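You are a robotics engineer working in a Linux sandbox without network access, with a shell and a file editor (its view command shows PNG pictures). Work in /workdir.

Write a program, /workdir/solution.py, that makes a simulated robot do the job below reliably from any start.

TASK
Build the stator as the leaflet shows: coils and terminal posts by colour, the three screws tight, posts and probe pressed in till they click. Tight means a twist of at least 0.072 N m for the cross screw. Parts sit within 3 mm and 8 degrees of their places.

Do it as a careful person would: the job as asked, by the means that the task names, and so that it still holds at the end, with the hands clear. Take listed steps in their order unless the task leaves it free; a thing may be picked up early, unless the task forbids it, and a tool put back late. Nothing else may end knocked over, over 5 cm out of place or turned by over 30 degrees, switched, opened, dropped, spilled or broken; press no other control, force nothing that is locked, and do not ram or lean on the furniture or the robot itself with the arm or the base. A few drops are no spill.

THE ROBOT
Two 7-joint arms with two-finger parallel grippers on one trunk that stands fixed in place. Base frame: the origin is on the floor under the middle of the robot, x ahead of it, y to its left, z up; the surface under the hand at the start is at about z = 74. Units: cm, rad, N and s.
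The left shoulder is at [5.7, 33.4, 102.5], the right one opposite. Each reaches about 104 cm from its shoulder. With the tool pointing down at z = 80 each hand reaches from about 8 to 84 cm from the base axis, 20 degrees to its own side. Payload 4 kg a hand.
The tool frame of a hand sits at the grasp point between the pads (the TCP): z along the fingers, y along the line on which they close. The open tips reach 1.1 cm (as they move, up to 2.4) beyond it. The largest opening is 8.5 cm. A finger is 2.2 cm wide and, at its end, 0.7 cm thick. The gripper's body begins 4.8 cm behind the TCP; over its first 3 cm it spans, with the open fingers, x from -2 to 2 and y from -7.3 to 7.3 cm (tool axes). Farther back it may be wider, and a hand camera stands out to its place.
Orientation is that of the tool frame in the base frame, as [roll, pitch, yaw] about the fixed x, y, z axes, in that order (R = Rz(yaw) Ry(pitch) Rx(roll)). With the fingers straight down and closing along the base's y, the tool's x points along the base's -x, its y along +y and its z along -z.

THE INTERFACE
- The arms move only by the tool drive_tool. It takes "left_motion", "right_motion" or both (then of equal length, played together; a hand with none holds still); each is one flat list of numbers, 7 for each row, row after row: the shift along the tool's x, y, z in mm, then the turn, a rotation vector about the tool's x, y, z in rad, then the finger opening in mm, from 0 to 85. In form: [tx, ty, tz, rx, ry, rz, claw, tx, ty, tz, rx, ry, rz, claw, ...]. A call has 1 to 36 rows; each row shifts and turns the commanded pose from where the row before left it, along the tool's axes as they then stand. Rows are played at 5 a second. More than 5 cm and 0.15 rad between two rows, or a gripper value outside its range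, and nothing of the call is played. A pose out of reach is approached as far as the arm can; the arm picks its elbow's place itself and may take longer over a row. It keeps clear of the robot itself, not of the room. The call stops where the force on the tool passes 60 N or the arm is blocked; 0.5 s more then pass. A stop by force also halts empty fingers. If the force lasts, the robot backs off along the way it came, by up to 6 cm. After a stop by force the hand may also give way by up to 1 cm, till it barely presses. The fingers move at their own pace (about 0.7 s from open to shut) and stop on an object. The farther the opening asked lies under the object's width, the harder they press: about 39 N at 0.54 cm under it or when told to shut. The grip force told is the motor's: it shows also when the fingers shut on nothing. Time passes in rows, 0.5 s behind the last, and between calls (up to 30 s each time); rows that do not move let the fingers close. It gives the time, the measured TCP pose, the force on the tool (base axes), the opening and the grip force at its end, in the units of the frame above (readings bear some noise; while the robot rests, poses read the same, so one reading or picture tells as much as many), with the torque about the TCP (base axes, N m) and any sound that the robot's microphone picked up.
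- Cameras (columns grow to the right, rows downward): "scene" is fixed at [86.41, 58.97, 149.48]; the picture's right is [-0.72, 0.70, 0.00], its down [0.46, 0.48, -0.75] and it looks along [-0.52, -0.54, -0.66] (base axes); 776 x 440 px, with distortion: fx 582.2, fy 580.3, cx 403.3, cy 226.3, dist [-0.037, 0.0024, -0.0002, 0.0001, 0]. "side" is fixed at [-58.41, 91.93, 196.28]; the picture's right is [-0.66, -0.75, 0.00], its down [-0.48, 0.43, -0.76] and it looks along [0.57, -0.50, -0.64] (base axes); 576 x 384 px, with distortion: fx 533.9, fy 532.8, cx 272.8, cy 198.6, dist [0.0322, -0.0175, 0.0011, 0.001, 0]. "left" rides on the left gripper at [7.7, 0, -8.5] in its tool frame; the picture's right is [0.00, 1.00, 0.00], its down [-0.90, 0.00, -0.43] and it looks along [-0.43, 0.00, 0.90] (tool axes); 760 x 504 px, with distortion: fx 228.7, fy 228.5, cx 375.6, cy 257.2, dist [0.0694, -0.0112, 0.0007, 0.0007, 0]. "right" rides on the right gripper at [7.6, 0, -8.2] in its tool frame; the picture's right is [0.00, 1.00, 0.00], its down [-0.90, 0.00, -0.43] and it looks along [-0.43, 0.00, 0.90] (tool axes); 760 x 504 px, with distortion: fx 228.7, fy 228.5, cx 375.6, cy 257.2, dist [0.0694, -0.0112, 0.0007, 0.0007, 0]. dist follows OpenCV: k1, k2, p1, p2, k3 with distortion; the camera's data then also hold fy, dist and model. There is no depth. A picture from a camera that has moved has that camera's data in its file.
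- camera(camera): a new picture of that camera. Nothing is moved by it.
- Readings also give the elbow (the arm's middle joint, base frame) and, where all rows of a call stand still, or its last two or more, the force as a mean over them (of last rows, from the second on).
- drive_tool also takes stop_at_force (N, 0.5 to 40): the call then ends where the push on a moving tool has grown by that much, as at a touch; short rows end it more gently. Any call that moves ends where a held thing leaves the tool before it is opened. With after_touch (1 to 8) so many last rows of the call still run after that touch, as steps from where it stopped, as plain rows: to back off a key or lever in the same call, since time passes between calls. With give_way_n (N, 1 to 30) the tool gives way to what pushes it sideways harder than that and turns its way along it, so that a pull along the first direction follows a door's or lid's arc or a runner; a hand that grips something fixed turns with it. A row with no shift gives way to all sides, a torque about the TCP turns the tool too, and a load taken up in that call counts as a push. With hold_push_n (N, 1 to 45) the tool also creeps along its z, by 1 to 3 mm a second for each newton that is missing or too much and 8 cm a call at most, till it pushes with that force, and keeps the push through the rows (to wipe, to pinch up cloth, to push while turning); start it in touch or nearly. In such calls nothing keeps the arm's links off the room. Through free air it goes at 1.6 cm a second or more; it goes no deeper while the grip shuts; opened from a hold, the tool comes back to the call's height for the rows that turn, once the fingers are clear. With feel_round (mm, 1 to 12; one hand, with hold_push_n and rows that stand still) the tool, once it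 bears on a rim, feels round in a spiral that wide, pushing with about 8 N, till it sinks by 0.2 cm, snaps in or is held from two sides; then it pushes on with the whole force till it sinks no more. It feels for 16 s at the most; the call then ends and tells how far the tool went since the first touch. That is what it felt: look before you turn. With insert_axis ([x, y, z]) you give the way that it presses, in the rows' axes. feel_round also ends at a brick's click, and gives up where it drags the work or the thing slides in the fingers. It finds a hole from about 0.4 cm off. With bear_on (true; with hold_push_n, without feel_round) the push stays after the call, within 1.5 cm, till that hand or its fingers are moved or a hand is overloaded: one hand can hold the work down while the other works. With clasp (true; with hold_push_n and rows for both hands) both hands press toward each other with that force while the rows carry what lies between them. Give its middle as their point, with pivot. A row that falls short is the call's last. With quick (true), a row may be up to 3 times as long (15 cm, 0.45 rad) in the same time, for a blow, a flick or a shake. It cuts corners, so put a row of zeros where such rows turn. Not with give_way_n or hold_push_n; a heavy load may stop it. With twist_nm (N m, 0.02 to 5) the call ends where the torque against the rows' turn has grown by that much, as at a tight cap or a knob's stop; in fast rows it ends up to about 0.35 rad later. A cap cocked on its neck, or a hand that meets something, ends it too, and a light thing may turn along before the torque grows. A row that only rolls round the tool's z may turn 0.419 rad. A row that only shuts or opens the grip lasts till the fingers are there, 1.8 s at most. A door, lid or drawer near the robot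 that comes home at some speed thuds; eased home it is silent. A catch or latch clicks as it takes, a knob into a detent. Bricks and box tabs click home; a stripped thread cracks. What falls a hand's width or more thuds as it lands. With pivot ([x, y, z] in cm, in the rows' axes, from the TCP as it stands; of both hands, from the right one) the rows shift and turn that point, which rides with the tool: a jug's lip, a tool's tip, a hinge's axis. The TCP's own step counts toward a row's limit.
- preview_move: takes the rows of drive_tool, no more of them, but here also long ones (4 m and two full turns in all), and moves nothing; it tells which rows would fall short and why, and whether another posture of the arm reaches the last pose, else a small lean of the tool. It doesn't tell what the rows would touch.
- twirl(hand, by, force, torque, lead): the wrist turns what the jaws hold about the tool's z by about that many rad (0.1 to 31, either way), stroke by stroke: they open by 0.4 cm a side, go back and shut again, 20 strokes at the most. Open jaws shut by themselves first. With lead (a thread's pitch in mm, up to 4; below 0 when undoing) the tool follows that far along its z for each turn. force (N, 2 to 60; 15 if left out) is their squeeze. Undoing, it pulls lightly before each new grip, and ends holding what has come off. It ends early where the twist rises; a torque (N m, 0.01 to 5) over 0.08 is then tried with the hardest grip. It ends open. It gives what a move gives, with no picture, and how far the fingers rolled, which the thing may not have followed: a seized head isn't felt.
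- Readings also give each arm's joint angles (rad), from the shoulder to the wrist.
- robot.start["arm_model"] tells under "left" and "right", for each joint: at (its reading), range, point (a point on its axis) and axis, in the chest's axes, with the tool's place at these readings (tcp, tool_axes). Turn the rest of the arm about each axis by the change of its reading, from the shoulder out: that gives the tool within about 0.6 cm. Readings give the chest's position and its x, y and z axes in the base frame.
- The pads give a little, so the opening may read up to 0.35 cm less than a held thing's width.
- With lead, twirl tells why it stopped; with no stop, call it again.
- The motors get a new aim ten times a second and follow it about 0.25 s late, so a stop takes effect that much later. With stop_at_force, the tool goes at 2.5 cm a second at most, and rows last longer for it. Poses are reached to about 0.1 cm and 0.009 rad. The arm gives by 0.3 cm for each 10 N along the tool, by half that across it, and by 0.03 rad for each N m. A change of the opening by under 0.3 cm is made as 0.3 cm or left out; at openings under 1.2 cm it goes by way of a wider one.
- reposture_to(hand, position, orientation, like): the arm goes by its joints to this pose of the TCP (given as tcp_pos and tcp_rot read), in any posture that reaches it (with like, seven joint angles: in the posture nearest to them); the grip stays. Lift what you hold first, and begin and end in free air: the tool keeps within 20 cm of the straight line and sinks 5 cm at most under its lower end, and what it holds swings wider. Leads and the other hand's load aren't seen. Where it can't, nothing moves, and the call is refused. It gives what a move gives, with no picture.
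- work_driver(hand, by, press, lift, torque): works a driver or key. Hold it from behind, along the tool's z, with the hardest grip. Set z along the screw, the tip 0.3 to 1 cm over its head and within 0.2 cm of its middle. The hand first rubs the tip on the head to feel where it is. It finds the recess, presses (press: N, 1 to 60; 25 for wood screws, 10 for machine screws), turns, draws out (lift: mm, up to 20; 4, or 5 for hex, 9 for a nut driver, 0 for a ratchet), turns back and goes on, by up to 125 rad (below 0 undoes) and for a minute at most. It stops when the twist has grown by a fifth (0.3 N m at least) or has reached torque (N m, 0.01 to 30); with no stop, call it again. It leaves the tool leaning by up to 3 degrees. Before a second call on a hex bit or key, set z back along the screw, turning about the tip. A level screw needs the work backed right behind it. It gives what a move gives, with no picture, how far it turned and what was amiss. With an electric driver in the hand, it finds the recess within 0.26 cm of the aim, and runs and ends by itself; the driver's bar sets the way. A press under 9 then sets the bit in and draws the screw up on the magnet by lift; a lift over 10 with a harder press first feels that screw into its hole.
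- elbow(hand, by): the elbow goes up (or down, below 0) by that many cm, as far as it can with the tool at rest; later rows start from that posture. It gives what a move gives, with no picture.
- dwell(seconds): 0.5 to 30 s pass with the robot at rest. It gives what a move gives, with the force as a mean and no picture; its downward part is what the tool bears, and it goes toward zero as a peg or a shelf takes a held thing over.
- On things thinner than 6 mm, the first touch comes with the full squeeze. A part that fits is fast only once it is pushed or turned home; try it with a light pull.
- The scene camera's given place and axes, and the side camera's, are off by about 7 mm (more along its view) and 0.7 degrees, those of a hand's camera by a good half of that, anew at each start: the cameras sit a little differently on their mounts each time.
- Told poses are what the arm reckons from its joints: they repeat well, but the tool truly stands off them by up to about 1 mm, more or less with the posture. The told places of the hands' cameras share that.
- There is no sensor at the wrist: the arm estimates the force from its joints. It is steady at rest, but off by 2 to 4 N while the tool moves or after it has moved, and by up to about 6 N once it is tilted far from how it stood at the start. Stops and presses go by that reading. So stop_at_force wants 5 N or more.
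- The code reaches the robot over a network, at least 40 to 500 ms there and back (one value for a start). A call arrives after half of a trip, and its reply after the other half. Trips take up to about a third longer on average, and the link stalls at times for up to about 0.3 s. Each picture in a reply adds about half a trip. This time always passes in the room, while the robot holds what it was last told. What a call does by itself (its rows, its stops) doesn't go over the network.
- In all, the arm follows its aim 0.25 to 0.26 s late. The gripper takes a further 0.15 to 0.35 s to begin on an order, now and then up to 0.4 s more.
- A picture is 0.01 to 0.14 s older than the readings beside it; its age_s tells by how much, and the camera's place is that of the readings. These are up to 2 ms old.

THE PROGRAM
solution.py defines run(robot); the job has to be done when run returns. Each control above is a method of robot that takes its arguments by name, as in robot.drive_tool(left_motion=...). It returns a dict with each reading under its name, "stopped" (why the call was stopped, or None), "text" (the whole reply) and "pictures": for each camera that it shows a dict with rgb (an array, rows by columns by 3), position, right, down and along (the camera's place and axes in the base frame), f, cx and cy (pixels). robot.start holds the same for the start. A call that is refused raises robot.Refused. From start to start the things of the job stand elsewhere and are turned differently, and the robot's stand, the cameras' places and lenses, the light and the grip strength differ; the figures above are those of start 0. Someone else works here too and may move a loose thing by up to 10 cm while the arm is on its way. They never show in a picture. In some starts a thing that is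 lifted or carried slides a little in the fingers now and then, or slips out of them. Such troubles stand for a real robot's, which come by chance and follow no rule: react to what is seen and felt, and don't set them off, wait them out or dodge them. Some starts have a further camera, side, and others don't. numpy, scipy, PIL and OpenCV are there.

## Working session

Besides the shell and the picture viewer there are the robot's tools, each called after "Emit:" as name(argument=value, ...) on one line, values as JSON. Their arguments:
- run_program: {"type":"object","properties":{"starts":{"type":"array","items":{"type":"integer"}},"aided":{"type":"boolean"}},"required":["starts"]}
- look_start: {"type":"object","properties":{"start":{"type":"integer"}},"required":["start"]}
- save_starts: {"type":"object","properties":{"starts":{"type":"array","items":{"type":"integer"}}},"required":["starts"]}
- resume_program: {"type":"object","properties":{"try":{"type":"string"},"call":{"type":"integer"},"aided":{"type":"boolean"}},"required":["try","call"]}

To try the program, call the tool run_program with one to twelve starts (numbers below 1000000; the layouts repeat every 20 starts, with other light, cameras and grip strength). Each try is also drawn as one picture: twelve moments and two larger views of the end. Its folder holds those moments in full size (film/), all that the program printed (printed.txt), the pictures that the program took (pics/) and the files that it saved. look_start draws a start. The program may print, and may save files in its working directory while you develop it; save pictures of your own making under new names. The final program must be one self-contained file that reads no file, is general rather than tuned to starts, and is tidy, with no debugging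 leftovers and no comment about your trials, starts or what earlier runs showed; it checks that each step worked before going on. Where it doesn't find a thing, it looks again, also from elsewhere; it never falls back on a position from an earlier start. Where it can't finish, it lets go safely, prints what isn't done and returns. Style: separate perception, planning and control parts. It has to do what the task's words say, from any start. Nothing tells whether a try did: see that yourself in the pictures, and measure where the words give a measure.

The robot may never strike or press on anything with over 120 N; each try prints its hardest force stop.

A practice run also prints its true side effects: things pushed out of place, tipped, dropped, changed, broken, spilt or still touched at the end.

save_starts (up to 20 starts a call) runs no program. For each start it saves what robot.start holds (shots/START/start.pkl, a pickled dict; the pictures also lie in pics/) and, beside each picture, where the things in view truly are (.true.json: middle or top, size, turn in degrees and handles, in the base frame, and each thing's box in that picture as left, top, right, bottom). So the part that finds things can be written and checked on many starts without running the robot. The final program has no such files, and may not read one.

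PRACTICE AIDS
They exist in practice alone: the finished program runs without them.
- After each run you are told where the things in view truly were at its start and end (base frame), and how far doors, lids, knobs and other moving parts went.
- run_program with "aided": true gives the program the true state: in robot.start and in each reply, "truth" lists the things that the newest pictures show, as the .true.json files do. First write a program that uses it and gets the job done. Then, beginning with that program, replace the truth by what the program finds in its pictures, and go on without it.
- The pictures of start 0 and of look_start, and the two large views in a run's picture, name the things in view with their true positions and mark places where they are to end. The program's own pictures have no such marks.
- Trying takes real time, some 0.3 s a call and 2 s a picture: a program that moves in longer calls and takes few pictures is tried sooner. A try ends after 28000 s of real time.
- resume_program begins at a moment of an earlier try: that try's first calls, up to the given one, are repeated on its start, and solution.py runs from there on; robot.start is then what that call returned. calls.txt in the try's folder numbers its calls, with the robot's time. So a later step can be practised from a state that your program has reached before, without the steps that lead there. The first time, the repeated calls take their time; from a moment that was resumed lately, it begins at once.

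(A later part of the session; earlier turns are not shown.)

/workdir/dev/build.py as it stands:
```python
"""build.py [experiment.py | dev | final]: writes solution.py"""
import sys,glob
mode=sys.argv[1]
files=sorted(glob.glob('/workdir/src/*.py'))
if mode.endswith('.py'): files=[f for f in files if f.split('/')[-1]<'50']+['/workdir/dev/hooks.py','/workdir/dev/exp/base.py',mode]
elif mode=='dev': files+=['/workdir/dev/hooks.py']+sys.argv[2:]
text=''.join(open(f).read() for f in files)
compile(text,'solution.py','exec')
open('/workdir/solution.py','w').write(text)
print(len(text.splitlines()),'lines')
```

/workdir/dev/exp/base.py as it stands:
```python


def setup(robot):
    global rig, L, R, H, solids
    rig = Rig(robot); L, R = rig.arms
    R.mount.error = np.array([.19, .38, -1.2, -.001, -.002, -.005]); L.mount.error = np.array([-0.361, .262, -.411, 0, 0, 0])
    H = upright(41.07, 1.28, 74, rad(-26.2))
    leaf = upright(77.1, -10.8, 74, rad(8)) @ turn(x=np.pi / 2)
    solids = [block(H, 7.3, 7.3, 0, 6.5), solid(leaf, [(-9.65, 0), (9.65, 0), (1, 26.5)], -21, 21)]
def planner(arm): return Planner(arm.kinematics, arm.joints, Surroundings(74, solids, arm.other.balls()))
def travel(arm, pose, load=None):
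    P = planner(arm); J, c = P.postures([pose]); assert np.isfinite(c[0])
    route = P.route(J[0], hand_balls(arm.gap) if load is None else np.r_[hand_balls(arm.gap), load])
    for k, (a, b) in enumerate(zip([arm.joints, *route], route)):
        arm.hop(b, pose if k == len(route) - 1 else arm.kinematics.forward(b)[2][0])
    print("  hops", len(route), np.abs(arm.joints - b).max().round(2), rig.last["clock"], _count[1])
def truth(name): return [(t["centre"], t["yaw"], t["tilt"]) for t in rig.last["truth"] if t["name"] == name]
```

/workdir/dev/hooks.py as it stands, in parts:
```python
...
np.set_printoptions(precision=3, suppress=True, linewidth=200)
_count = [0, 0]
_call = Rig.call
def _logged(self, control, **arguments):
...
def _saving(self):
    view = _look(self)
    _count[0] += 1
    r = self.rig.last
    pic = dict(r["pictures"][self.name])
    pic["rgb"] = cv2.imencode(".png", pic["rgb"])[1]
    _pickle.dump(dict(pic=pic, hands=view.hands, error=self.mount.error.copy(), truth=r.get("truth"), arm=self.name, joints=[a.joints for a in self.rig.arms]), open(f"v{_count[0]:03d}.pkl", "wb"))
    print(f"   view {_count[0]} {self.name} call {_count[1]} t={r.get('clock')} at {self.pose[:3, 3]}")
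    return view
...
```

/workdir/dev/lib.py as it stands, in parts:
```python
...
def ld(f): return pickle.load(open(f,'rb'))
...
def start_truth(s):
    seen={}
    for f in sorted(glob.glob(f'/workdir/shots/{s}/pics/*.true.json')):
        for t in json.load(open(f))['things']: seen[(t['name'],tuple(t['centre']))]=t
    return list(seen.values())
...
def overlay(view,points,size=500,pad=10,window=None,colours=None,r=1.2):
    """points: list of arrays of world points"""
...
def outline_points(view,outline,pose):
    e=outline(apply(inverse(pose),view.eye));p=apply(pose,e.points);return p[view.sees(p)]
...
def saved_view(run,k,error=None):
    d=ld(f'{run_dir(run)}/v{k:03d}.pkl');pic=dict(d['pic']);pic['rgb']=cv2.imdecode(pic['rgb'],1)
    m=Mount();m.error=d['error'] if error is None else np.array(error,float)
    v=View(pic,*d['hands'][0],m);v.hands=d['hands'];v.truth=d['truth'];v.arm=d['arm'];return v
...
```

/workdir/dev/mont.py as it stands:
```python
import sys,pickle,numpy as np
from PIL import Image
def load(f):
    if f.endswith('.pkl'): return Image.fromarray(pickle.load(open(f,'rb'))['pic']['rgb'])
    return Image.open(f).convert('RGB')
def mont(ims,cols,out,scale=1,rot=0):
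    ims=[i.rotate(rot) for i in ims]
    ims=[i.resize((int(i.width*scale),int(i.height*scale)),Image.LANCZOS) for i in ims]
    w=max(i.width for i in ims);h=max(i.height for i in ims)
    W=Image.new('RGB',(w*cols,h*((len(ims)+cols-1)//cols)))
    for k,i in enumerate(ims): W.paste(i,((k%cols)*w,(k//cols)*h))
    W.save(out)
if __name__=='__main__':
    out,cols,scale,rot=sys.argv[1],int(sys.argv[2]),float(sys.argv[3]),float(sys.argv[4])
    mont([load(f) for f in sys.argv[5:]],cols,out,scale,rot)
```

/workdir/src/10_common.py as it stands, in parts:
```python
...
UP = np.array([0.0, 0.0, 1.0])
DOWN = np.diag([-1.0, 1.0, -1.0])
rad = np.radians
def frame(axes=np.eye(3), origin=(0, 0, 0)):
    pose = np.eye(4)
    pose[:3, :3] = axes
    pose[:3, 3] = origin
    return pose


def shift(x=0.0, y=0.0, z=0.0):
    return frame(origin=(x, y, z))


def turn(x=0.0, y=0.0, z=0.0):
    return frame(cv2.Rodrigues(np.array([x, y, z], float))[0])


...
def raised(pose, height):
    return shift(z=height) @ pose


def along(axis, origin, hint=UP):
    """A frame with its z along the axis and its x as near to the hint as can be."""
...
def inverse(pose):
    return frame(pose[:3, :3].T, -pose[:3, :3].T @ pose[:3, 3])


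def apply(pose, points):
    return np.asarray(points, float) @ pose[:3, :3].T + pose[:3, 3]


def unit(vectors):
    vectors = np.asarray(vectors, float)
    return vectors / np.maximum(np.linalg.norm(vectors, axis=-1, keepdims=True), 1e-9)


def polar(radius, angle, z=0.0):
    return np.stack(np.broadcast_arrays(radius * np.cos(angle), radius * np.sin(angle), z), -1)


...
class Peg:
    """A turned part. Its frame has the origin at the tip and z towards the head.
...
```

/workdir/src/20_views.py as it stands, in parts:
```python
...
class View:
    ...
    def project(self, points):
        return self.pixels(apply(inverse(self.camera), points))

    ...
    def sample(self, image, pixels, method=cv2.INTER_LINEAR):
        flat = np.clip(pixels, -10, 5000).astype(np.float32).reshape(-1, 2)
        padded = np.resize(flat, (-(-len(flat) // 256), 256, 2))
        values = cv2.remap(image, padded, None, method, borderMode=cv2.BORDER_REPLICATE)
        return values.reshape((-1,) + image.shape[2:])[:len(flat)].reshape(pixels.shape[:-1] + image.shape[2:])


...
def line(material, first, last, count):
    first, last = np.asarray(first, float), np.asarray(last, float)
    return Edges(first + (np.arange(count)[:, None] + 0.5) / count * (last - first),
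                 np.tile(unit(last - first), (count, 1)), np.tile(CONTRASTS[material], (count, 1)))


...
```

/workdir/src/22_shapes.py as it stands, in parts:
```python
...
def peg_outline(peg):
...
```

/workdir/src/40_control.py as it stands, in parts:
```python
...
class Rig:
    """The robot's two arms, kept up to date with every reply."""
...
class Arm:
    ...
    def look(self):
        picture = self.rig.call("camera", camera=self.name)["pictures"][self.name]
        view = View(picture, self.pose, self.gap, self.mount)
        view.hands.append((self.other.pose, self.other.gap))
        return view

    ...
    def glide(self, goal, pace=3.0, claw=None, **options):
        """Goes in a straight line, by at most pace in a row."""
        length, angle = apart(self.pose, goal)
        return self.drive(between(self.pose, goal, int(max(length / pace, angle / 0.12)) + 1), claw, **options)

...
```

View /workdir/tmp/a.png

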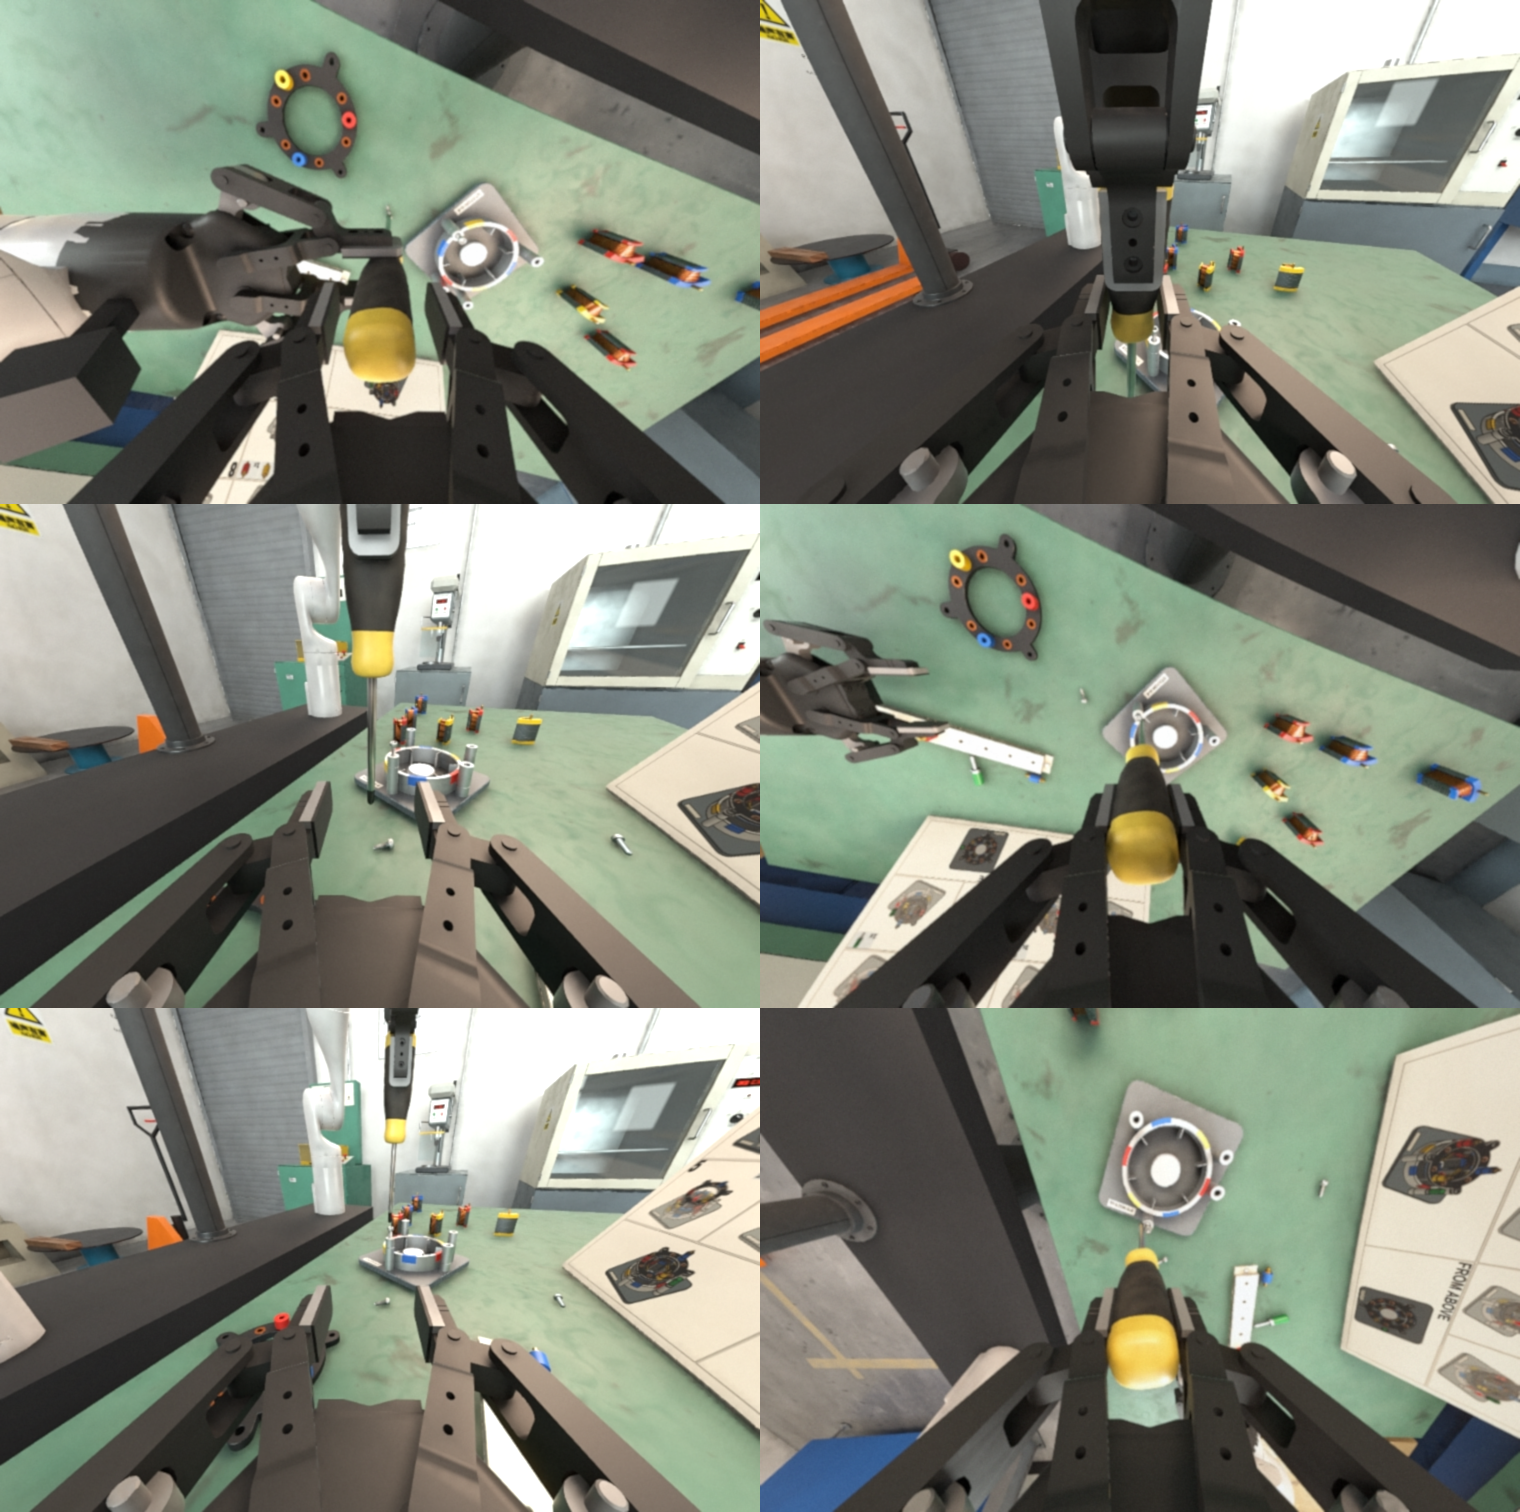

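```bash
cd /workdir/dev; cat > t7.py <<'E'
from lib import *
def unwarp(v,D,lo=-1,hi=21.5,half=2.4,res=.025):
    eye=apply(inverse(D),v.eye); side=unit(np.cross(eye*[1,1,0],UP))
    zs=np.arange(lo,hi,res); ys=np.arange(-half,half,res)
    P=zs[None,:,None]*UP+ys[:,None,None]*side
    im=v.sample(v.image,v.project(apply(D,P)),cv2.INTER_CUBIC)
    im=np.clip(im,0,255).astype(np.uint8).copy()
    for z in range(0,22): cv2.line(im,(int((z-lo)/res),0),(int((z-lo)/res),14 if z%5==0 else 7),(255,0,0),1)
    for y in (-1.5,-1,-.5,0,.5,1,1.5): 
        for z in range(0,22,2): cv2.line(im,(int((z-lo)/res),int((y+half)/res)),(int((z-lo)/res)+3,int((y+half)/res)),(255,0,255),1)
    return Image.fromarray(im)
if __name__=='__main__':
    D = along(-polar(1, rad(-16)), np.array([35.6, -41.2, 75.55]) + polar(10.2, rad(-16)))
    ims=[unwarp(saved_view(15,k),D) for k in (3,4,5)]
    v=saved_view(19,6); t=[t for t in v.truth if 'driver' in t['name']][0]; print(t)
    ax=unit(np.array([39.57,-13.9,97.82])-t['centre']); ims.append(unwarp(v,along(ax,np.array(t['centre'])-10.2*ax)))
    mont(ims,1,'/workdir/tmp/a.png')
E
python t7.py
```

```text
{'name': 'cross screwdriver', 'centre': [39.6, -14.2, 90.2], 'size': [20.4, 3.4, 3.1], 'yaw': -92.0, 'tilt': 88, 'foot_top_z': [79.9, 100.5], 'handles': [[39.5, -13.9, 95.8]]}
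```

View /workdir/tmp/a.png

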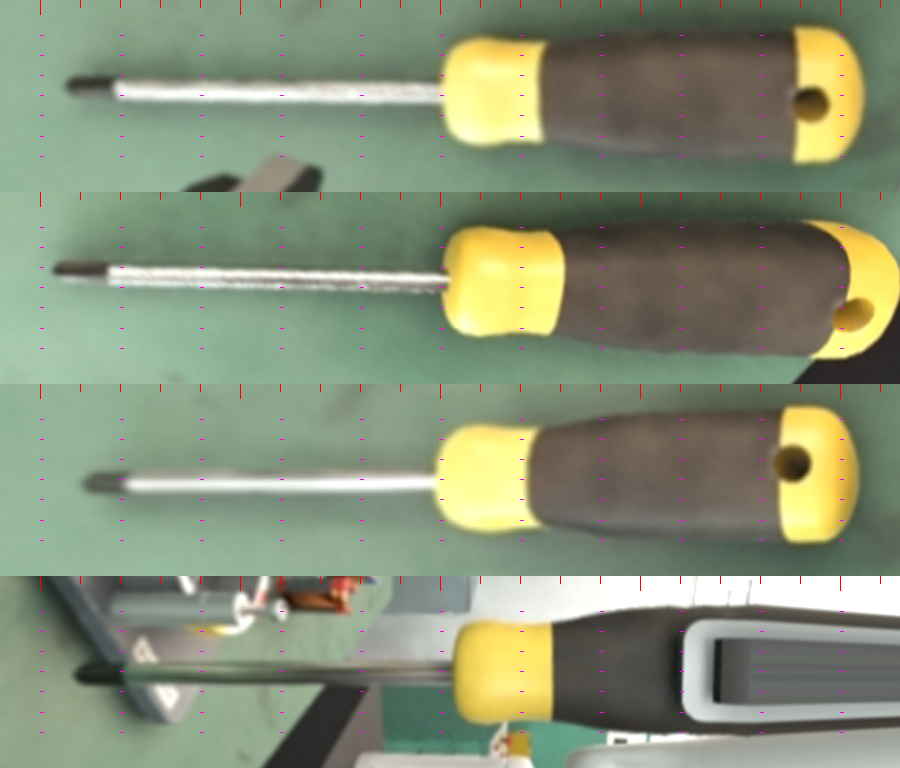

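```bash
cd /workdir/dev; cat > t8.py <<'E'
from lib import *
DRIVER = Peg("screwdriver", ((0, 1.3, 0.24, "dark"), (1.3, 9.45, 0.25, "steel"), (9.45, 11.9, 1.3, "yellow"), (11.9, 18.2, 1.5, "dark"), (18.2, 19.9, 1.63, "yellow")))
ims=[]
for k in (5,7,9):
    v=saved_view(19,k); t=[t for t in v.truth if 'driver' in t['name']][0]; print(t['centre'],t['yaw'],t['tilt'],t['handles'],v.tool[:3,3])
    D=v.tool@turn(x=np.pi)@shift(z=-17.0)
    ims.append(overlay(v,[outline_points(v,peg_outline(DRIVER),D)],420,window=(335,200,420,290),r=.8))
mont(ims,3,'/workdir/tmp/a.png')
E
python t8.py
```

```text
[39.6, -14.2, 90.2] -92.0 88 [[39.5, -13.9, 95.8]] [ 39.562 -13.904  97.824]
[38.6, -4.3, 92.9] -103.0 88 [[38.6, -4.0, 98.5]] [ 38.648  -4.016 100.528]
[37.5, -3.6, 91.4] 179.0 85 [[38.0, -3.6, 97.0]] [37.929 -3.668 98.953]
```

View /workdir/tmp/a.png

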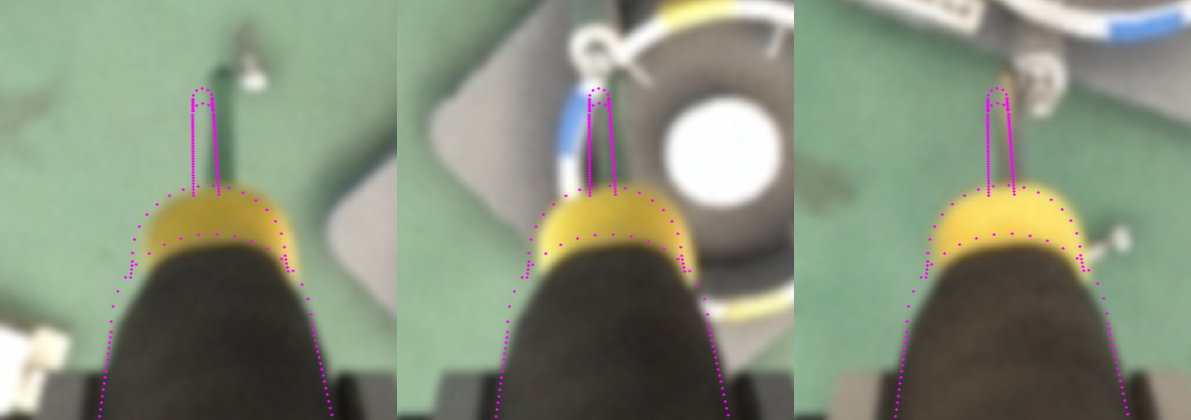

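```bash
cd /workdir
cd dev; cat > t7.py <<'E'
from lib import *
mont([Image.open(f'/workdir/shots/{s}/pics/000_scene.png').convert('RGB') for s in (1,6,11,12,13,16,17,18,19)],3,'/workdir/tmp/a.png',.62)
for s in range(20):
    T=start_truth(s); g=lambda n:[t for t in T if n in t['name']]
    st=ld(f'/workdir/shots/{s}/start.pkl')
    print(s,st['chest position'],'H',[(t['centre'],t['foot_top_z'][0]) for t in g('housing')],'L',[(t['centre'][:2],t['yaw'],t['size']) for t in g('leaflet')],'stand',[(t['name'][:7],t['centre']) for t in T if t['tilt']<20 and any(k in t['name'] for k in('post','probe','screw')) and 'driver' not in t['name']])
E
python t7.py
```

```text
0 [-0.0, -0.0, 102.49] H [([41.1, 1.2, 77.3], 74.0)] L [([77.1, -10.8], -82.0, [42.0, 19.3, 26.5])] stand [('red ter', [53.0, -31.6, 76.1]), ('yellow ', [53.0, -35.2, 76.1])]
1 [0.0, -0.0, 102.48] H [([57.5, 10.5, 77.3], 74.0)] L [] stand [('red ter', [63.0, -30.2, 76.1])]
2 [-0.0, 0.01, 102.49] H [([58.1, 13.2, 77.3], 74.0)] L [] stand []
3 [0.02, 0.02, 102.48] H [([42.0, -9.0, 77.3], 74.0)] L [] stand []
4 [-0.01, -0.01, 102.47] H [([34.0, 9.2, 77.3], 74.0)] L [([72.7, 8.6], -96.0, [42.0, 19.3, 26.5])] stand []
5 [0.01, 0.01, 102.49] H [([56.9, 2.3, 77.3], 74.0)] L [] stand []
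6 [-0.0, 0.02, 102.48] H [([68.7, 7.7, 77.3], 74.0)] L [] stand [('cross s', [68.0, -19.4, 75.4])]
7 [-0.01, -0.01, 102.46] H [([52.0, 8.3, 77.3], 74.0)] L [] stand []
8 [0.01, -0.01, 102.48] H [([42.6, 3.7, 77.3], 74.0)] L [] stand []
9 [-0.0, 0.0, 102.47] H [([41.6, 5.4, 77.3], 74.0)] L [([72.4, 15.8], -91.0, [42.0, 19.3, 26.5])] stand []
10 [-0.01, -0.02, 102.46] H [([58.9, 3.5, 77.3], 74.0)] L [] stand []
11 [-0.01, -0.01, 102.49] H [([37.1, -8.2, 77.3], 74.0)] L [] stand [('cross s', [53.0, -25.8, 75.4])]
12 [0.0, 0.02, 102.48] H [([50.3, 2.5, 77.3], 74.0)] L [] stand [('red ter', [63.0, -26.6, 76.1])]
13 [0.01, -0.0, 102.47] H [([29.3, 4.2, 77.3], 74.0)] L [([63.4, 6.9], -85.0, [42.0, 19.3, 26.5])] stand [('cross s', [48.0, -15.8, 75.4])]
14 [0.02, -0.01, 102.49] H [([35.4, -6.1, 77.3], 74.0)] L [([71.5, 5.2], -89.0, [42.0, 19.3, 26.5])] stand []
15 [0.02, -0.0, 102.48] H [([48.2, 1.8, 77.3], 74.0)] L [([76.7, 5.6], -93.0, [42.0, 19.3, 26.5])] stand []
16 [-0.01, -0.0, 102.47] H [([67.6, -3.0, 77.3], 74.0)] L [] stand []
17 [0.0, -0.01, 102.47] H [([56.9, 1.6, 77.3], 74.0)] L [] stand [('blue te', [63.0, -23.0, 76.1])]
18 [-0.01, -0.01, 102.46] H [([57.5, -9.9, 77.3], 74.0)] L [] stand []
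19 [-0.01, -0.0, 102.48] H [([62.7, 6.9, 77.3], 74.0)] L [] stand []
```

View /workdir/tmp/a.png

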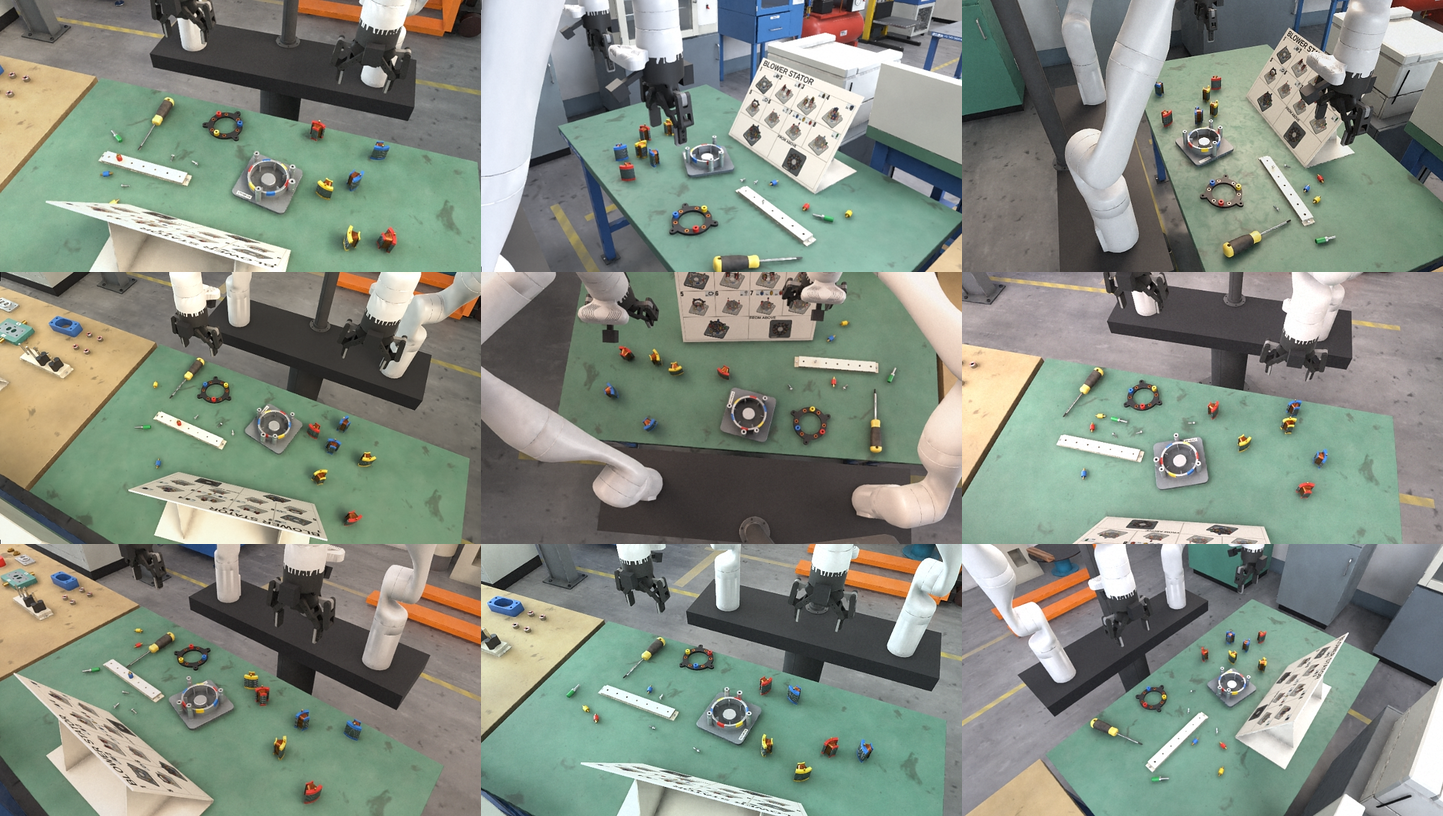

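```bash
cd /workdir; cat > dev/exp/e5.py <<'E'


def run(robot):
    global rig, solids
    rig = Rig(robot); solids = []
    for arm in rig.arms:
        arm.glide(raised(arm.pose, max(105 - arm.pose[2, 3], 0)), claw=2.0)
    for arm, side in ((rig.left, 1), (rig.right, -1)):
        if side == 1: travel(rig.right, shift(36, -45, 105) @ frame(DOWN))
        for x, y in ((38, 12), (62, 12), (62, 42), (36, 45)):
            travel(arm, shift(x, side * y, 105) @ frame(DOWN)); arm.look()
E
sed -i 's/^    print("  hops".*$//' dev/exp/base.py
python - <<'E'
p='/workdir/dev/hooks.py'; s=open(p).read()
s=s.replace('''    print(f"   view {_count[0]}''','''    if _loud: print(f"   view {_count[0]}''').replace("_count = [0, 0]","_count = [0, 0]\n_loud = False")
open(p,'w').write(s)
E
python dev/build.py dev/exp/e5.py
```

```text
1066 lines
```

Emit:
run_program(starts=[0,1,2,3,4,5], aided=true)

```text
start 0: the program ran to its end; ended at 87 s after 19 calls; force stops 0; side effects: none; picture: runs/020_start0/film.png
truly, at the start (base frame, cm): stator housing middle [41.1, 1.2, 77.3], turned -26.0 degrees; red stator coil middle [33.6, 17.3, 77.1], turned 15.0 degrees; yellow stator coil middle [57.7, 25.6, 77.1], turned -81.0 degrees; blue stator coil middle [33.5, 44.4, 77.1], turned 132.0 degrees; red stator coil middle [48.4, 30.8, 77.1], turned 9.0 degrees; yellow stator coil middle [42.5, 20.5, 77.1], turned -7.0 degrees; blue stator coil middle [33.8, 27.3, 77.1], turned 22.0 degrees; connection ring middle [32.1, -24.6, 74.9], turned -97.0 degrees; cross screw middle [39.9, -12.3, 74.3], turned 153.0 degrees; cross screw middle [61.2, -3.8, 74.3], turned -24.0 degrees; cross screw middle [59.2, -7.5, 74.4], turned 104.0 degrees; red terminal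 post middle [53.0, -31.6, 76.1], turned -90.0 degrees; yellow terminal post middle [53.0, -35.2, 76.1], turned -90.0 degrees; blue terminal post middle [56.1, -16.5, 74.7], turned 87.0 degrees; temperature probe middle [57.9, -25.8, 74.7], turned 16.0 degrees; leaflet middle [77.1, -10.8, 87.3], turned -82.0 degrees
truly, at the end (base frame, cm): stator housing middle [41.1, 1.2, 77.3], turned -26.0 degrees; red stator coil middle [33.6, 17.3, 77.1], turned 15.0 degrees; yellow stator coil middle [57.7, 25.6, 77.1], turned -81.0 degrees; blue stator coil middle [33.5, 44.4, 77.1], turned 132.0 degrees; red stator coil middle [48.4, 30.8, 77.1], turned 9.0 degrees; yellow stator coil middle [42.5, 20.5, 77.1], turned -7.0 degrees; blue stator coil middle [33.8, 27.3, 77.1], turned 22.0 degrees; connection ring middle [32.1, -24.6, 74.9], turned -97.0 degrees; cross screw middle [39.9, -12.3, 74.3], turned 153.0 degrees; cross screw middle [61.2, -3.8, 74.3], turned -24.0 degrees; cross screw middle [59.2, -7.5, 74.4], turned 104.0 degrees; red terminal post middle [53.0, -31.6, 76.1], turned -90.0 degrees; yellow terminal post middle [53.0, -35.2, 76.1], turned -90.0 degrees; blue terminal post middle [56.1, -16.5, 74.7], turned 87.0 degrees; temperature probe middle [57.9, -25.8, 74.7], turned 16.0 degrees; cross screwdriver middle [35.6, -41.2, 75.5], turned -16.0 degrees

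start 1: the program ran to its end; ended at 85 s after 19 calls; force stops 0; side effects: none; picture: runs/020_start1/film.png
truly, at the start (base frame, cm): stator housing middle [57.5, 10.5, 77.3], turned 82.0 degrees; red stator coil middle [37.7, 19.1, 77.1], turned 167.0 degrees; yellow stator coil middle [67.7, 33.3, 77.1], turned -82.0 degrees; blue stator coil middle [39.4, 36.8, 77.1], turned 17.0 degrees; red stator coil middle [65.8, 40.9, 77.1], turned 110.0 degrees; yellow stator coil middle [56.0, 25.1, 77.1], turned -18.0 degrees; blue stator coil middle [51.1, 31.7, 77.1], turned 61.0 degrees; connection ring middle [41.8, -8.2, 74.9], turned 16.0 degrees; cross screw middle [57.1, -10.6, 74.4], turned -111.0 degrees; cross screw middle [57.5, -17.2, 74.3], turned -54.0 degrees; cross screw middle [69.6, -24.9, 74.3], turned 50.0 degrees; red terminal post middle [63.0, -30.2, 76.1], turned -139.0 degrees; yellow terminal post middle [75.5, -25.0, 74.7], turned 152.0 degrees; blue terminal post middle [68.0, -31.6, 74.7], turned 118.0 degrees; temperature probe middle [55.2, -36.3, 74.7], turned 60.0 degrees; cross screwdriver middle [47.8, -27.3, 75.5], turned -1.0 degrees
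truly, at the end (base frame, cm): stator housing middle [57.5, 10.5, 77.3], turned 82.0 degrees; red stator coil middle [37.7, 19.1, 77.1], turned 167.0 degrees; yellow stator coil middle [67.7, 33.3, 77.1], turned -82.0 degrees; blue stator coil middle [39.4, 36.8, 77.1], turned 17.0 degrees; red stator coil middle [65.8, 40.9, 77.1], turned 110.0 degrees; yellow stator coil middle [56.0, 25.1, 77.1], turned -18.0 degrees; blue stator coil middle [51.1, 31.7, 77.1], turned 61.0 degrees; connection ring middle [41.8, -8.2, 74.9], turned 16.0 degrees; cross screw middle [57.1, -10.6, 74.4], turned -111.0 degrees; cross screw middle [57.5, -17.2, 74.3], turned -54.0 degrees; cross screw middle [69.6, -24.9, 74.3], turned 50.0 degrees; red terminal post middle [63.0, -30.2, 76.1], turned -139.0 degrees; yellow terminal post middle [75.5, -25.0, 74.7], turned 152.0 degrees; blue terminal post middle [68.0, -31.6, 74.7], turned 118.0 degrees; temperature probe middle [55.2, -36.3, 74.7], turned 60.0 degrees; cross screwdriver middle [47.8, -27.3, 75.5], turned -1.0 degrees

start 2: the program ran to its end; ended at 105 s after 19 calls; force stops 0; side effects: none; picture: runs/020_start2/film.png
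truly, at the start (base frame, cm): stator housing middle [58.1, 13.2, 77.3], turned 52.0 degrees; red stator coil middle [34.9, 8.4, 77.1], turned 18.0 degrees; yellow stator coil middle [55.1, 31.2, 77.1], turned 124.0 degrees; blue stator coil middle [33.1, 26.6, 77.1], turned -19.0 degrees; red stator coil middle [50.7, 39.2, 77.1], turned -38.0 degrees; yellow stator coil middle [43.4, 26.2, 77.1], turned 154.0 degrees; blue stator coil middle [32.5, 37.1, 77.1], turned -10.0 degrees; connection ring middle [43.0, -15.0, 74.9], turned 8.0 degrees; cross screw middle [63.8, 0.3, 74.3], turned 172.0 degrees; cross screw middle [52.7, -0.6, 74.3], turned 13.0 degrees; cross screw middle [67.6, -11.4, 74.3], turned 71.0 degrees; red terminal post middle [68.8, -16.9, 74.7], turned -3.0 degrees; yellow terminal post middle [52.9, -14.7, 74.7], turned 159.0 degrees; blue terminal post middle [62.9, -16.7, 74.7], turned 149.0 degrees; temperature probe middle [69.3, -27.8, 74.7], turned -88.0 degrees; cross screwdriver middle [41.0, -30.3, 75.5], turned 19.0 degrees
truly, at the end (base frame, cm): stator housing middle [58.1, 13.2, 77.3], turned 52.0 degrees; red stator coil middle [34.9, 8.4, 77.1], turned 18.0 degrees; yellow stator coil middle [55.1, 31.2, 77.1], turned 124.0 degrees; blue stator coil middle [33.1, 26.6, 77.1], turned -19.0 degrees; red stator coil middle [50.7, 39.2, 77.1], turned -38.0 degrees; yellow stator coil middle [43.4, 26.2, 77.1], turned 154.0 degrees; blue stator coil middle [32.5, 37.1, 77.1], turned -10.0 degrees; connection ring middle [43.0, -15.0, 74.9], turned 8.0 degrees; cross screw middle [63.8, 0.3, 74.3], turned 172.0 degrees; cross screw middle [52.7, -0.6, 74.3], turned 13.0 degrees; cross screw middle [67.6, -11.4, 74.3],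 turned 71.0 degrees; red terminal post middle [68.8, -16.9, 74.7], turned -3.0 degrees; yellow terminal post middle [52.9, -14.7, 74.7], turned 159.0 degrees; blue terminal post middle [62.9, -16.7, 74.7], turned 149.0 degrees; temperature probe middle [69.3, -27.8, 74.7], turned -88.0 degrees; cross screwdriver middle [41.0, -30.3, 75.5], turned 19.0 degrees

start 3: the program ran to its end; ended at 74 s after 19 calls; force stops 0; side effects: none; picture: runs/020_start3/film.png
truly, at the start (base frame, cm): stator housing middle [42.0, -9.0, 77.3], turned -144.0 degrees; red stator coil middle [37.7, 6.1, 77.1], turned -89.0 degrees; yellow stator coil middle [51.1, 12.2, 77.1], turned 91.0 degrees; blue stator coil middle [39.3, 29.0, 77.1], turned 16.0 degrees; red stator coil middle [53.0, 37.6, 77.1], turned -47.0 degrees; yellow stator coil middle [61.9, -0.8, 77.1], turned 97.0 degrees; blue stator coil middle [39.4, 14.3, 77.1], turned -110.0 degrees; connection ring middle [39.8, -28.0, 74.9], turned 166.0 degrees; cross screw middle [61.6, -9.0, 74.3], turned 47.0 degrees; cross screw middle [66.2, -25.2, 74.3], turned 9.0 degrees; cross screw middle [70.3, -25.1, 74.4], turned -124.0 degrees; red terminal post middle [78.3, -25.3, 74.7], turned -142.0 degrees; yellow terminal post middle [60.6, -46.1, 74.7], turned -52.0 degrees; blue terminal post middle [71.1, -19.9, 74.7], turned -54.0 degrees; temperature probe middle [52.5, -56.9, 74.7], turned -120.0 degrees; cross screwdriver middle [43.1, -42.0, 75.5], turned 5.0 degrees
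truly, at the end (base frame, cm): stator housing middle [42.0, -9.0, 77.3], turned -144.0 degrees; red stator coil middle [37.7, 6.1, 77.1], turned -89.0 degrees; yellow stator coil middle [51.1, 12.2, 77.1], turned 91.0 degrees; blue stator coil middle [39.3, 29.0, 77.1], turned 16.0 degrees; red stator coil middle [53.0, 37.6, 77.1], turned -47.0 degrees; yellow stator coil middle [61.9, -0.8, 77.1], turned 97.0 degrees; blue stator coil middle [39.4, 14.3, 77.1], turned -110.0 degrees; connection ring middle [39.8, -28.0, 74.9], turned 166.0 degrees; cross screw middle [61.6, -9.0, 74.3], turned 47.0 degrees; cross screw middle [66.2, -25.2, 74.3], turned 9.0 degrees; cross screw middle [70.3, -25.1, 74.4], turned -124.0 degrees; red terminal post middle [78.3, -25.3, 74.7], turned -142.0 degrees; yellow terminal post middle [60.6, -46.1, 74.7], turned -52.0 degrees; blue terminal post middle [71.1, -19.9, 74.7], turned -54.0 degrees; temperature probe middle [52.5, -56.9, 74.7], turned -120.0 degrees; cross screwdriver middle [43.1, -42.0, 75.5], turned 5.0 degrees

start 4: the program ran to its end; ended at 97 s after 19 calls; force stops 0; side effects: none; picture: runs/020_start4/film.png
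truly, at the start (base frame, cm): stator housing middle [34.0, 9.2, 77.3], turned 179.0 degrees; red stator coil middle [38.6, 28.3, 77.1], turned 100.0 degrees; yellow stator coil middle [52.5, 20.2, 77.1], turned 53.0 degrees; blue stator coil middle [34.3, 35.7, 77.1], turned 140.0 degrees; red stator coil middle [49.4, 34.7, 77.1], turned -53.0 degrees; yellow stator coil middle [50.7, 12.4, 77.1], turned -73.0 degrees; blue stator coil middle [27.9, 23.2, 77.1], turned 156.0 degrees; connection ring middle [31.3, -20.8, 74.9], turned 10.0 degrees; cross screw middle [45.9, 0.3, 74.3], turned 18.0 degrees; cross screw middle [48.8, 1.4, 74.3], turned -111.0 degrees; cross screw middle [53.1, -23.3, 74.3], turned -134.0 degrees; red terminal post middle [59.8, -24.3, 74.7], turned -73.0 degrees; yellow terminal post middle [41.5, -22.1, 74.7], turned -96.0 degrees; blue terminal post middle [59.2, -19.2, 74.7], turned -87.0 degrees; temperature probe middle [61.2, -34.0, 74.7], turned -58.0 degrees; leaflet middle [72.7, 8.6, 87.3], turned -96.0 degrees
truly, at the end (base frame, cm): stator housing middle [34.0, 9.2, 77.3], turned 179.0 degrees; red stator coil middle [38.6, 28.3, 77.1], turned 100.0 degrees; yellow stator coil middle [52.5, 20.2, 77.1], turned 53.0 degrees; blue stator coil middle [34.3, 35.7, 77.1], turned 140.0 degrees; red stator coil middle [49.4, 34.7, 77.1], turned -53.0 degrees; yellow stator coil middle [50.7, 12.4, 77.1], turned -73.0 degrees; blue stator coil middle [27.9, 23.2, 77.1], turned 156.0 degrees; connection ring middle [31.3, -20.8, 74.9], turned 10.0 degrees; cross screw middle [45.9, 0.3, 74.3], turned 18.0 degrees; cross screw middle [48.8, 1.4, 74.3], turned -111.0 degrees; cross screw middle [53.1, -23.3, 74.3], turned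 -134.0 degrees; red terminal post middle [59.8, -24.3, 74.7], turned -73.0 degrees; yellow terminal post middle [41.5, -22.1, 74.7], turned -96.0 degrees; blue terminal post middle [59.2, -19.2, 74.7], turned -87.0 degrees; temperature probe middle [61.2, -34.0, 74.7], turned -58.0 degrees; cross screwdriver middle [32.7, -31.9, 75.5], turned -2.0 degrees

start 5: the program ran to its end; ended at 73 s after 19 calls; force stops 0; side effects: none; picture: runs/020_start5/film.png
truly, at the start (base frame, cm): stator housing middle [56.9, 2.3, 77.3], turned 29.0 degrees; red stator coil middle [57.0, 19.0, 77.1], turned -44.0 degrees; yellow stator coil middle [49.6, 25.1, 77.1], turned -163.0 degrees; blue stator coil middle [48.6, 48.9, 77.1], turned -6.0 degrees; red stator coil middle [55.1, 31.8, 77.1], turned -13.0 degrees; yellow stator coil middle [74.1, 16.4, 77.1], turned 114.0 degrees; blue stator coil middle [51.0, 38.3, 77.1], turned 108.0 degrees; connection ring middle [52.5, -18.8, 74.9], turned 10.0 degrees; cross screw middle [70.1, 3.5, 74.3], turned -8.0 degrees; cross screw middle [70.8, -5.4, 74.3], turned 178.0 degrees; cross screw middle [81.4, -17.2, 74.4], turned 174.0 degrees; red terminal post middle [82.5, -21.8, 74.7], turned 19.0 degrees; yellow terminal post middle [74.5, -26.4, 74.7], turned 104.0 degrees; blue terminal post middle [62.5, -17.6, 74.7], turned 35.0 degrees; temperature probe middle [83.0, -32.3, 74.7], turned -19.0 degrees; cross screwdriver middle [52.2, -34.7, 75.5], turned 1.0 degrees
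truly, at the end (base frame, cm): stator housing middle [56.9, 2.3, 77.3], turned 29.0 degrees; red stator coil middle [57.0, 19.0, 77.1], turned -44.0 degrees; yellow stator coil middle [49.6, 25.1, 77.1], turned -163.0 degrees; blue stator coil middle [48.6, 48.9, 77.1], turned -6.0 degrees; red stator coil middle [55.1, 31.8, 77.1], turned -13.0 degrees; yellow stator coil middle [74.1, 16.4, 77.1], turned 114.0 degrees; blue stator coil middle [51.0, 38.3, 77.1], turned 108.0 degrees; connection ring middle [52.5, -18.8, 74.9], turned 10.0 degrees; cross screw middle [70.1, 3.5, 74.3], turned -8.0 degrees; cross screw middle [70.8, -5.4, 74.3], turned 178.0 degrees; cross screw middle [81.4, -17.2, 74.4], turned 174.0 degrees; red terminal post middle [82.5, -21.8, 74.7], turned 19.0 degrees; yellow terminal post middle [74.5, -26.4, 74.7], turned 104.0 degrees; blue terminal post middle [62.5, -17.6, 74.7], turned 35.0 degrees; temperature probe middle [83.0, -32.3, 74.7], turned -19.0 degrees; cross screwdriver middle [52.2, -34.7, 75.5], turned 1.0 degrees
```

```bash
ls /workdir/runs; ls -la --time-style=full-iso /workdir/runs/02[0-9]*/v00[18].pkl
```

```text
004_start0
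005_start0
006_start0
007_start0
008_start0
009_start0
010_start0
011_start0
012_start0
013_start0
014_start0
015_start0
016_start0
017_start0
018_start0
019_start0
020_start0
020_start1
020_start2
020_start3
020_start4
020_start5
-rw-r--r-- 1 agent agent 511900 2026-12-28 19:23:48.945302020 +0000 /workdir/runs/020_start0/v001.pkl
-rw-r--r-- 1 agent agent 494575 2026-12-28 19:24:31.032516684 +0000 /workdir/runs/020_start0/v008.pkl
-rw-r--r-- 1 agent agent 514250 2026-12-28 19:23:48.697178160 +0000 /workdir/runs/020_start1/v001.pkl
-rw-r--r-- 1 agent agent 573968 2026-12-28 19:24:29.127568186 +0000 /workdir/runs/020_start1/v008.pkl
-rw-r--r-- 1 agent agent 538324 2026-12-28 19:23:57.641739568 +0000 /workdir/runs/020_start2/v001.pkl
-rw-r--r-- 1 agent agent 575061 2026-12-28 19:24:41.234849747 +0000 /workdir/runs/020_start2/v008.pkl
-rw-r--r-- 1 agent agent 527900 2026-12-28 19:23:55.794767953 +0000 /workdir/runs/020_start3/v001.pkl
-rw-r--r-- 1 agent agent 570793 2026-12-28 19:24:38.154535417 +0000 /workdir/runs/020_start3/v008.pkl
-rw-r--r-- 1 agent agent 522135 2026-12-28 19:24:10.539326997 +0000 /workdir/runs/020_start4/v001.pkl
-rw-r--r-- 1 agent agent 465636 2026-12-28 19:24:50.452526602 +0000 /workdir/runs/020_start4/v008.pkl
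-rw-r--r-- 1 agent agent 473495 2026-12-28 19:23:42.336276851 +0000 /workdir/runs/020_start5/v001.pkl
-rw-r--r-- 1 agent agent 566264 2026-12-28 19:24:23.144861391 +0000 /workdir/runs/020_start5/v008.pkl
```

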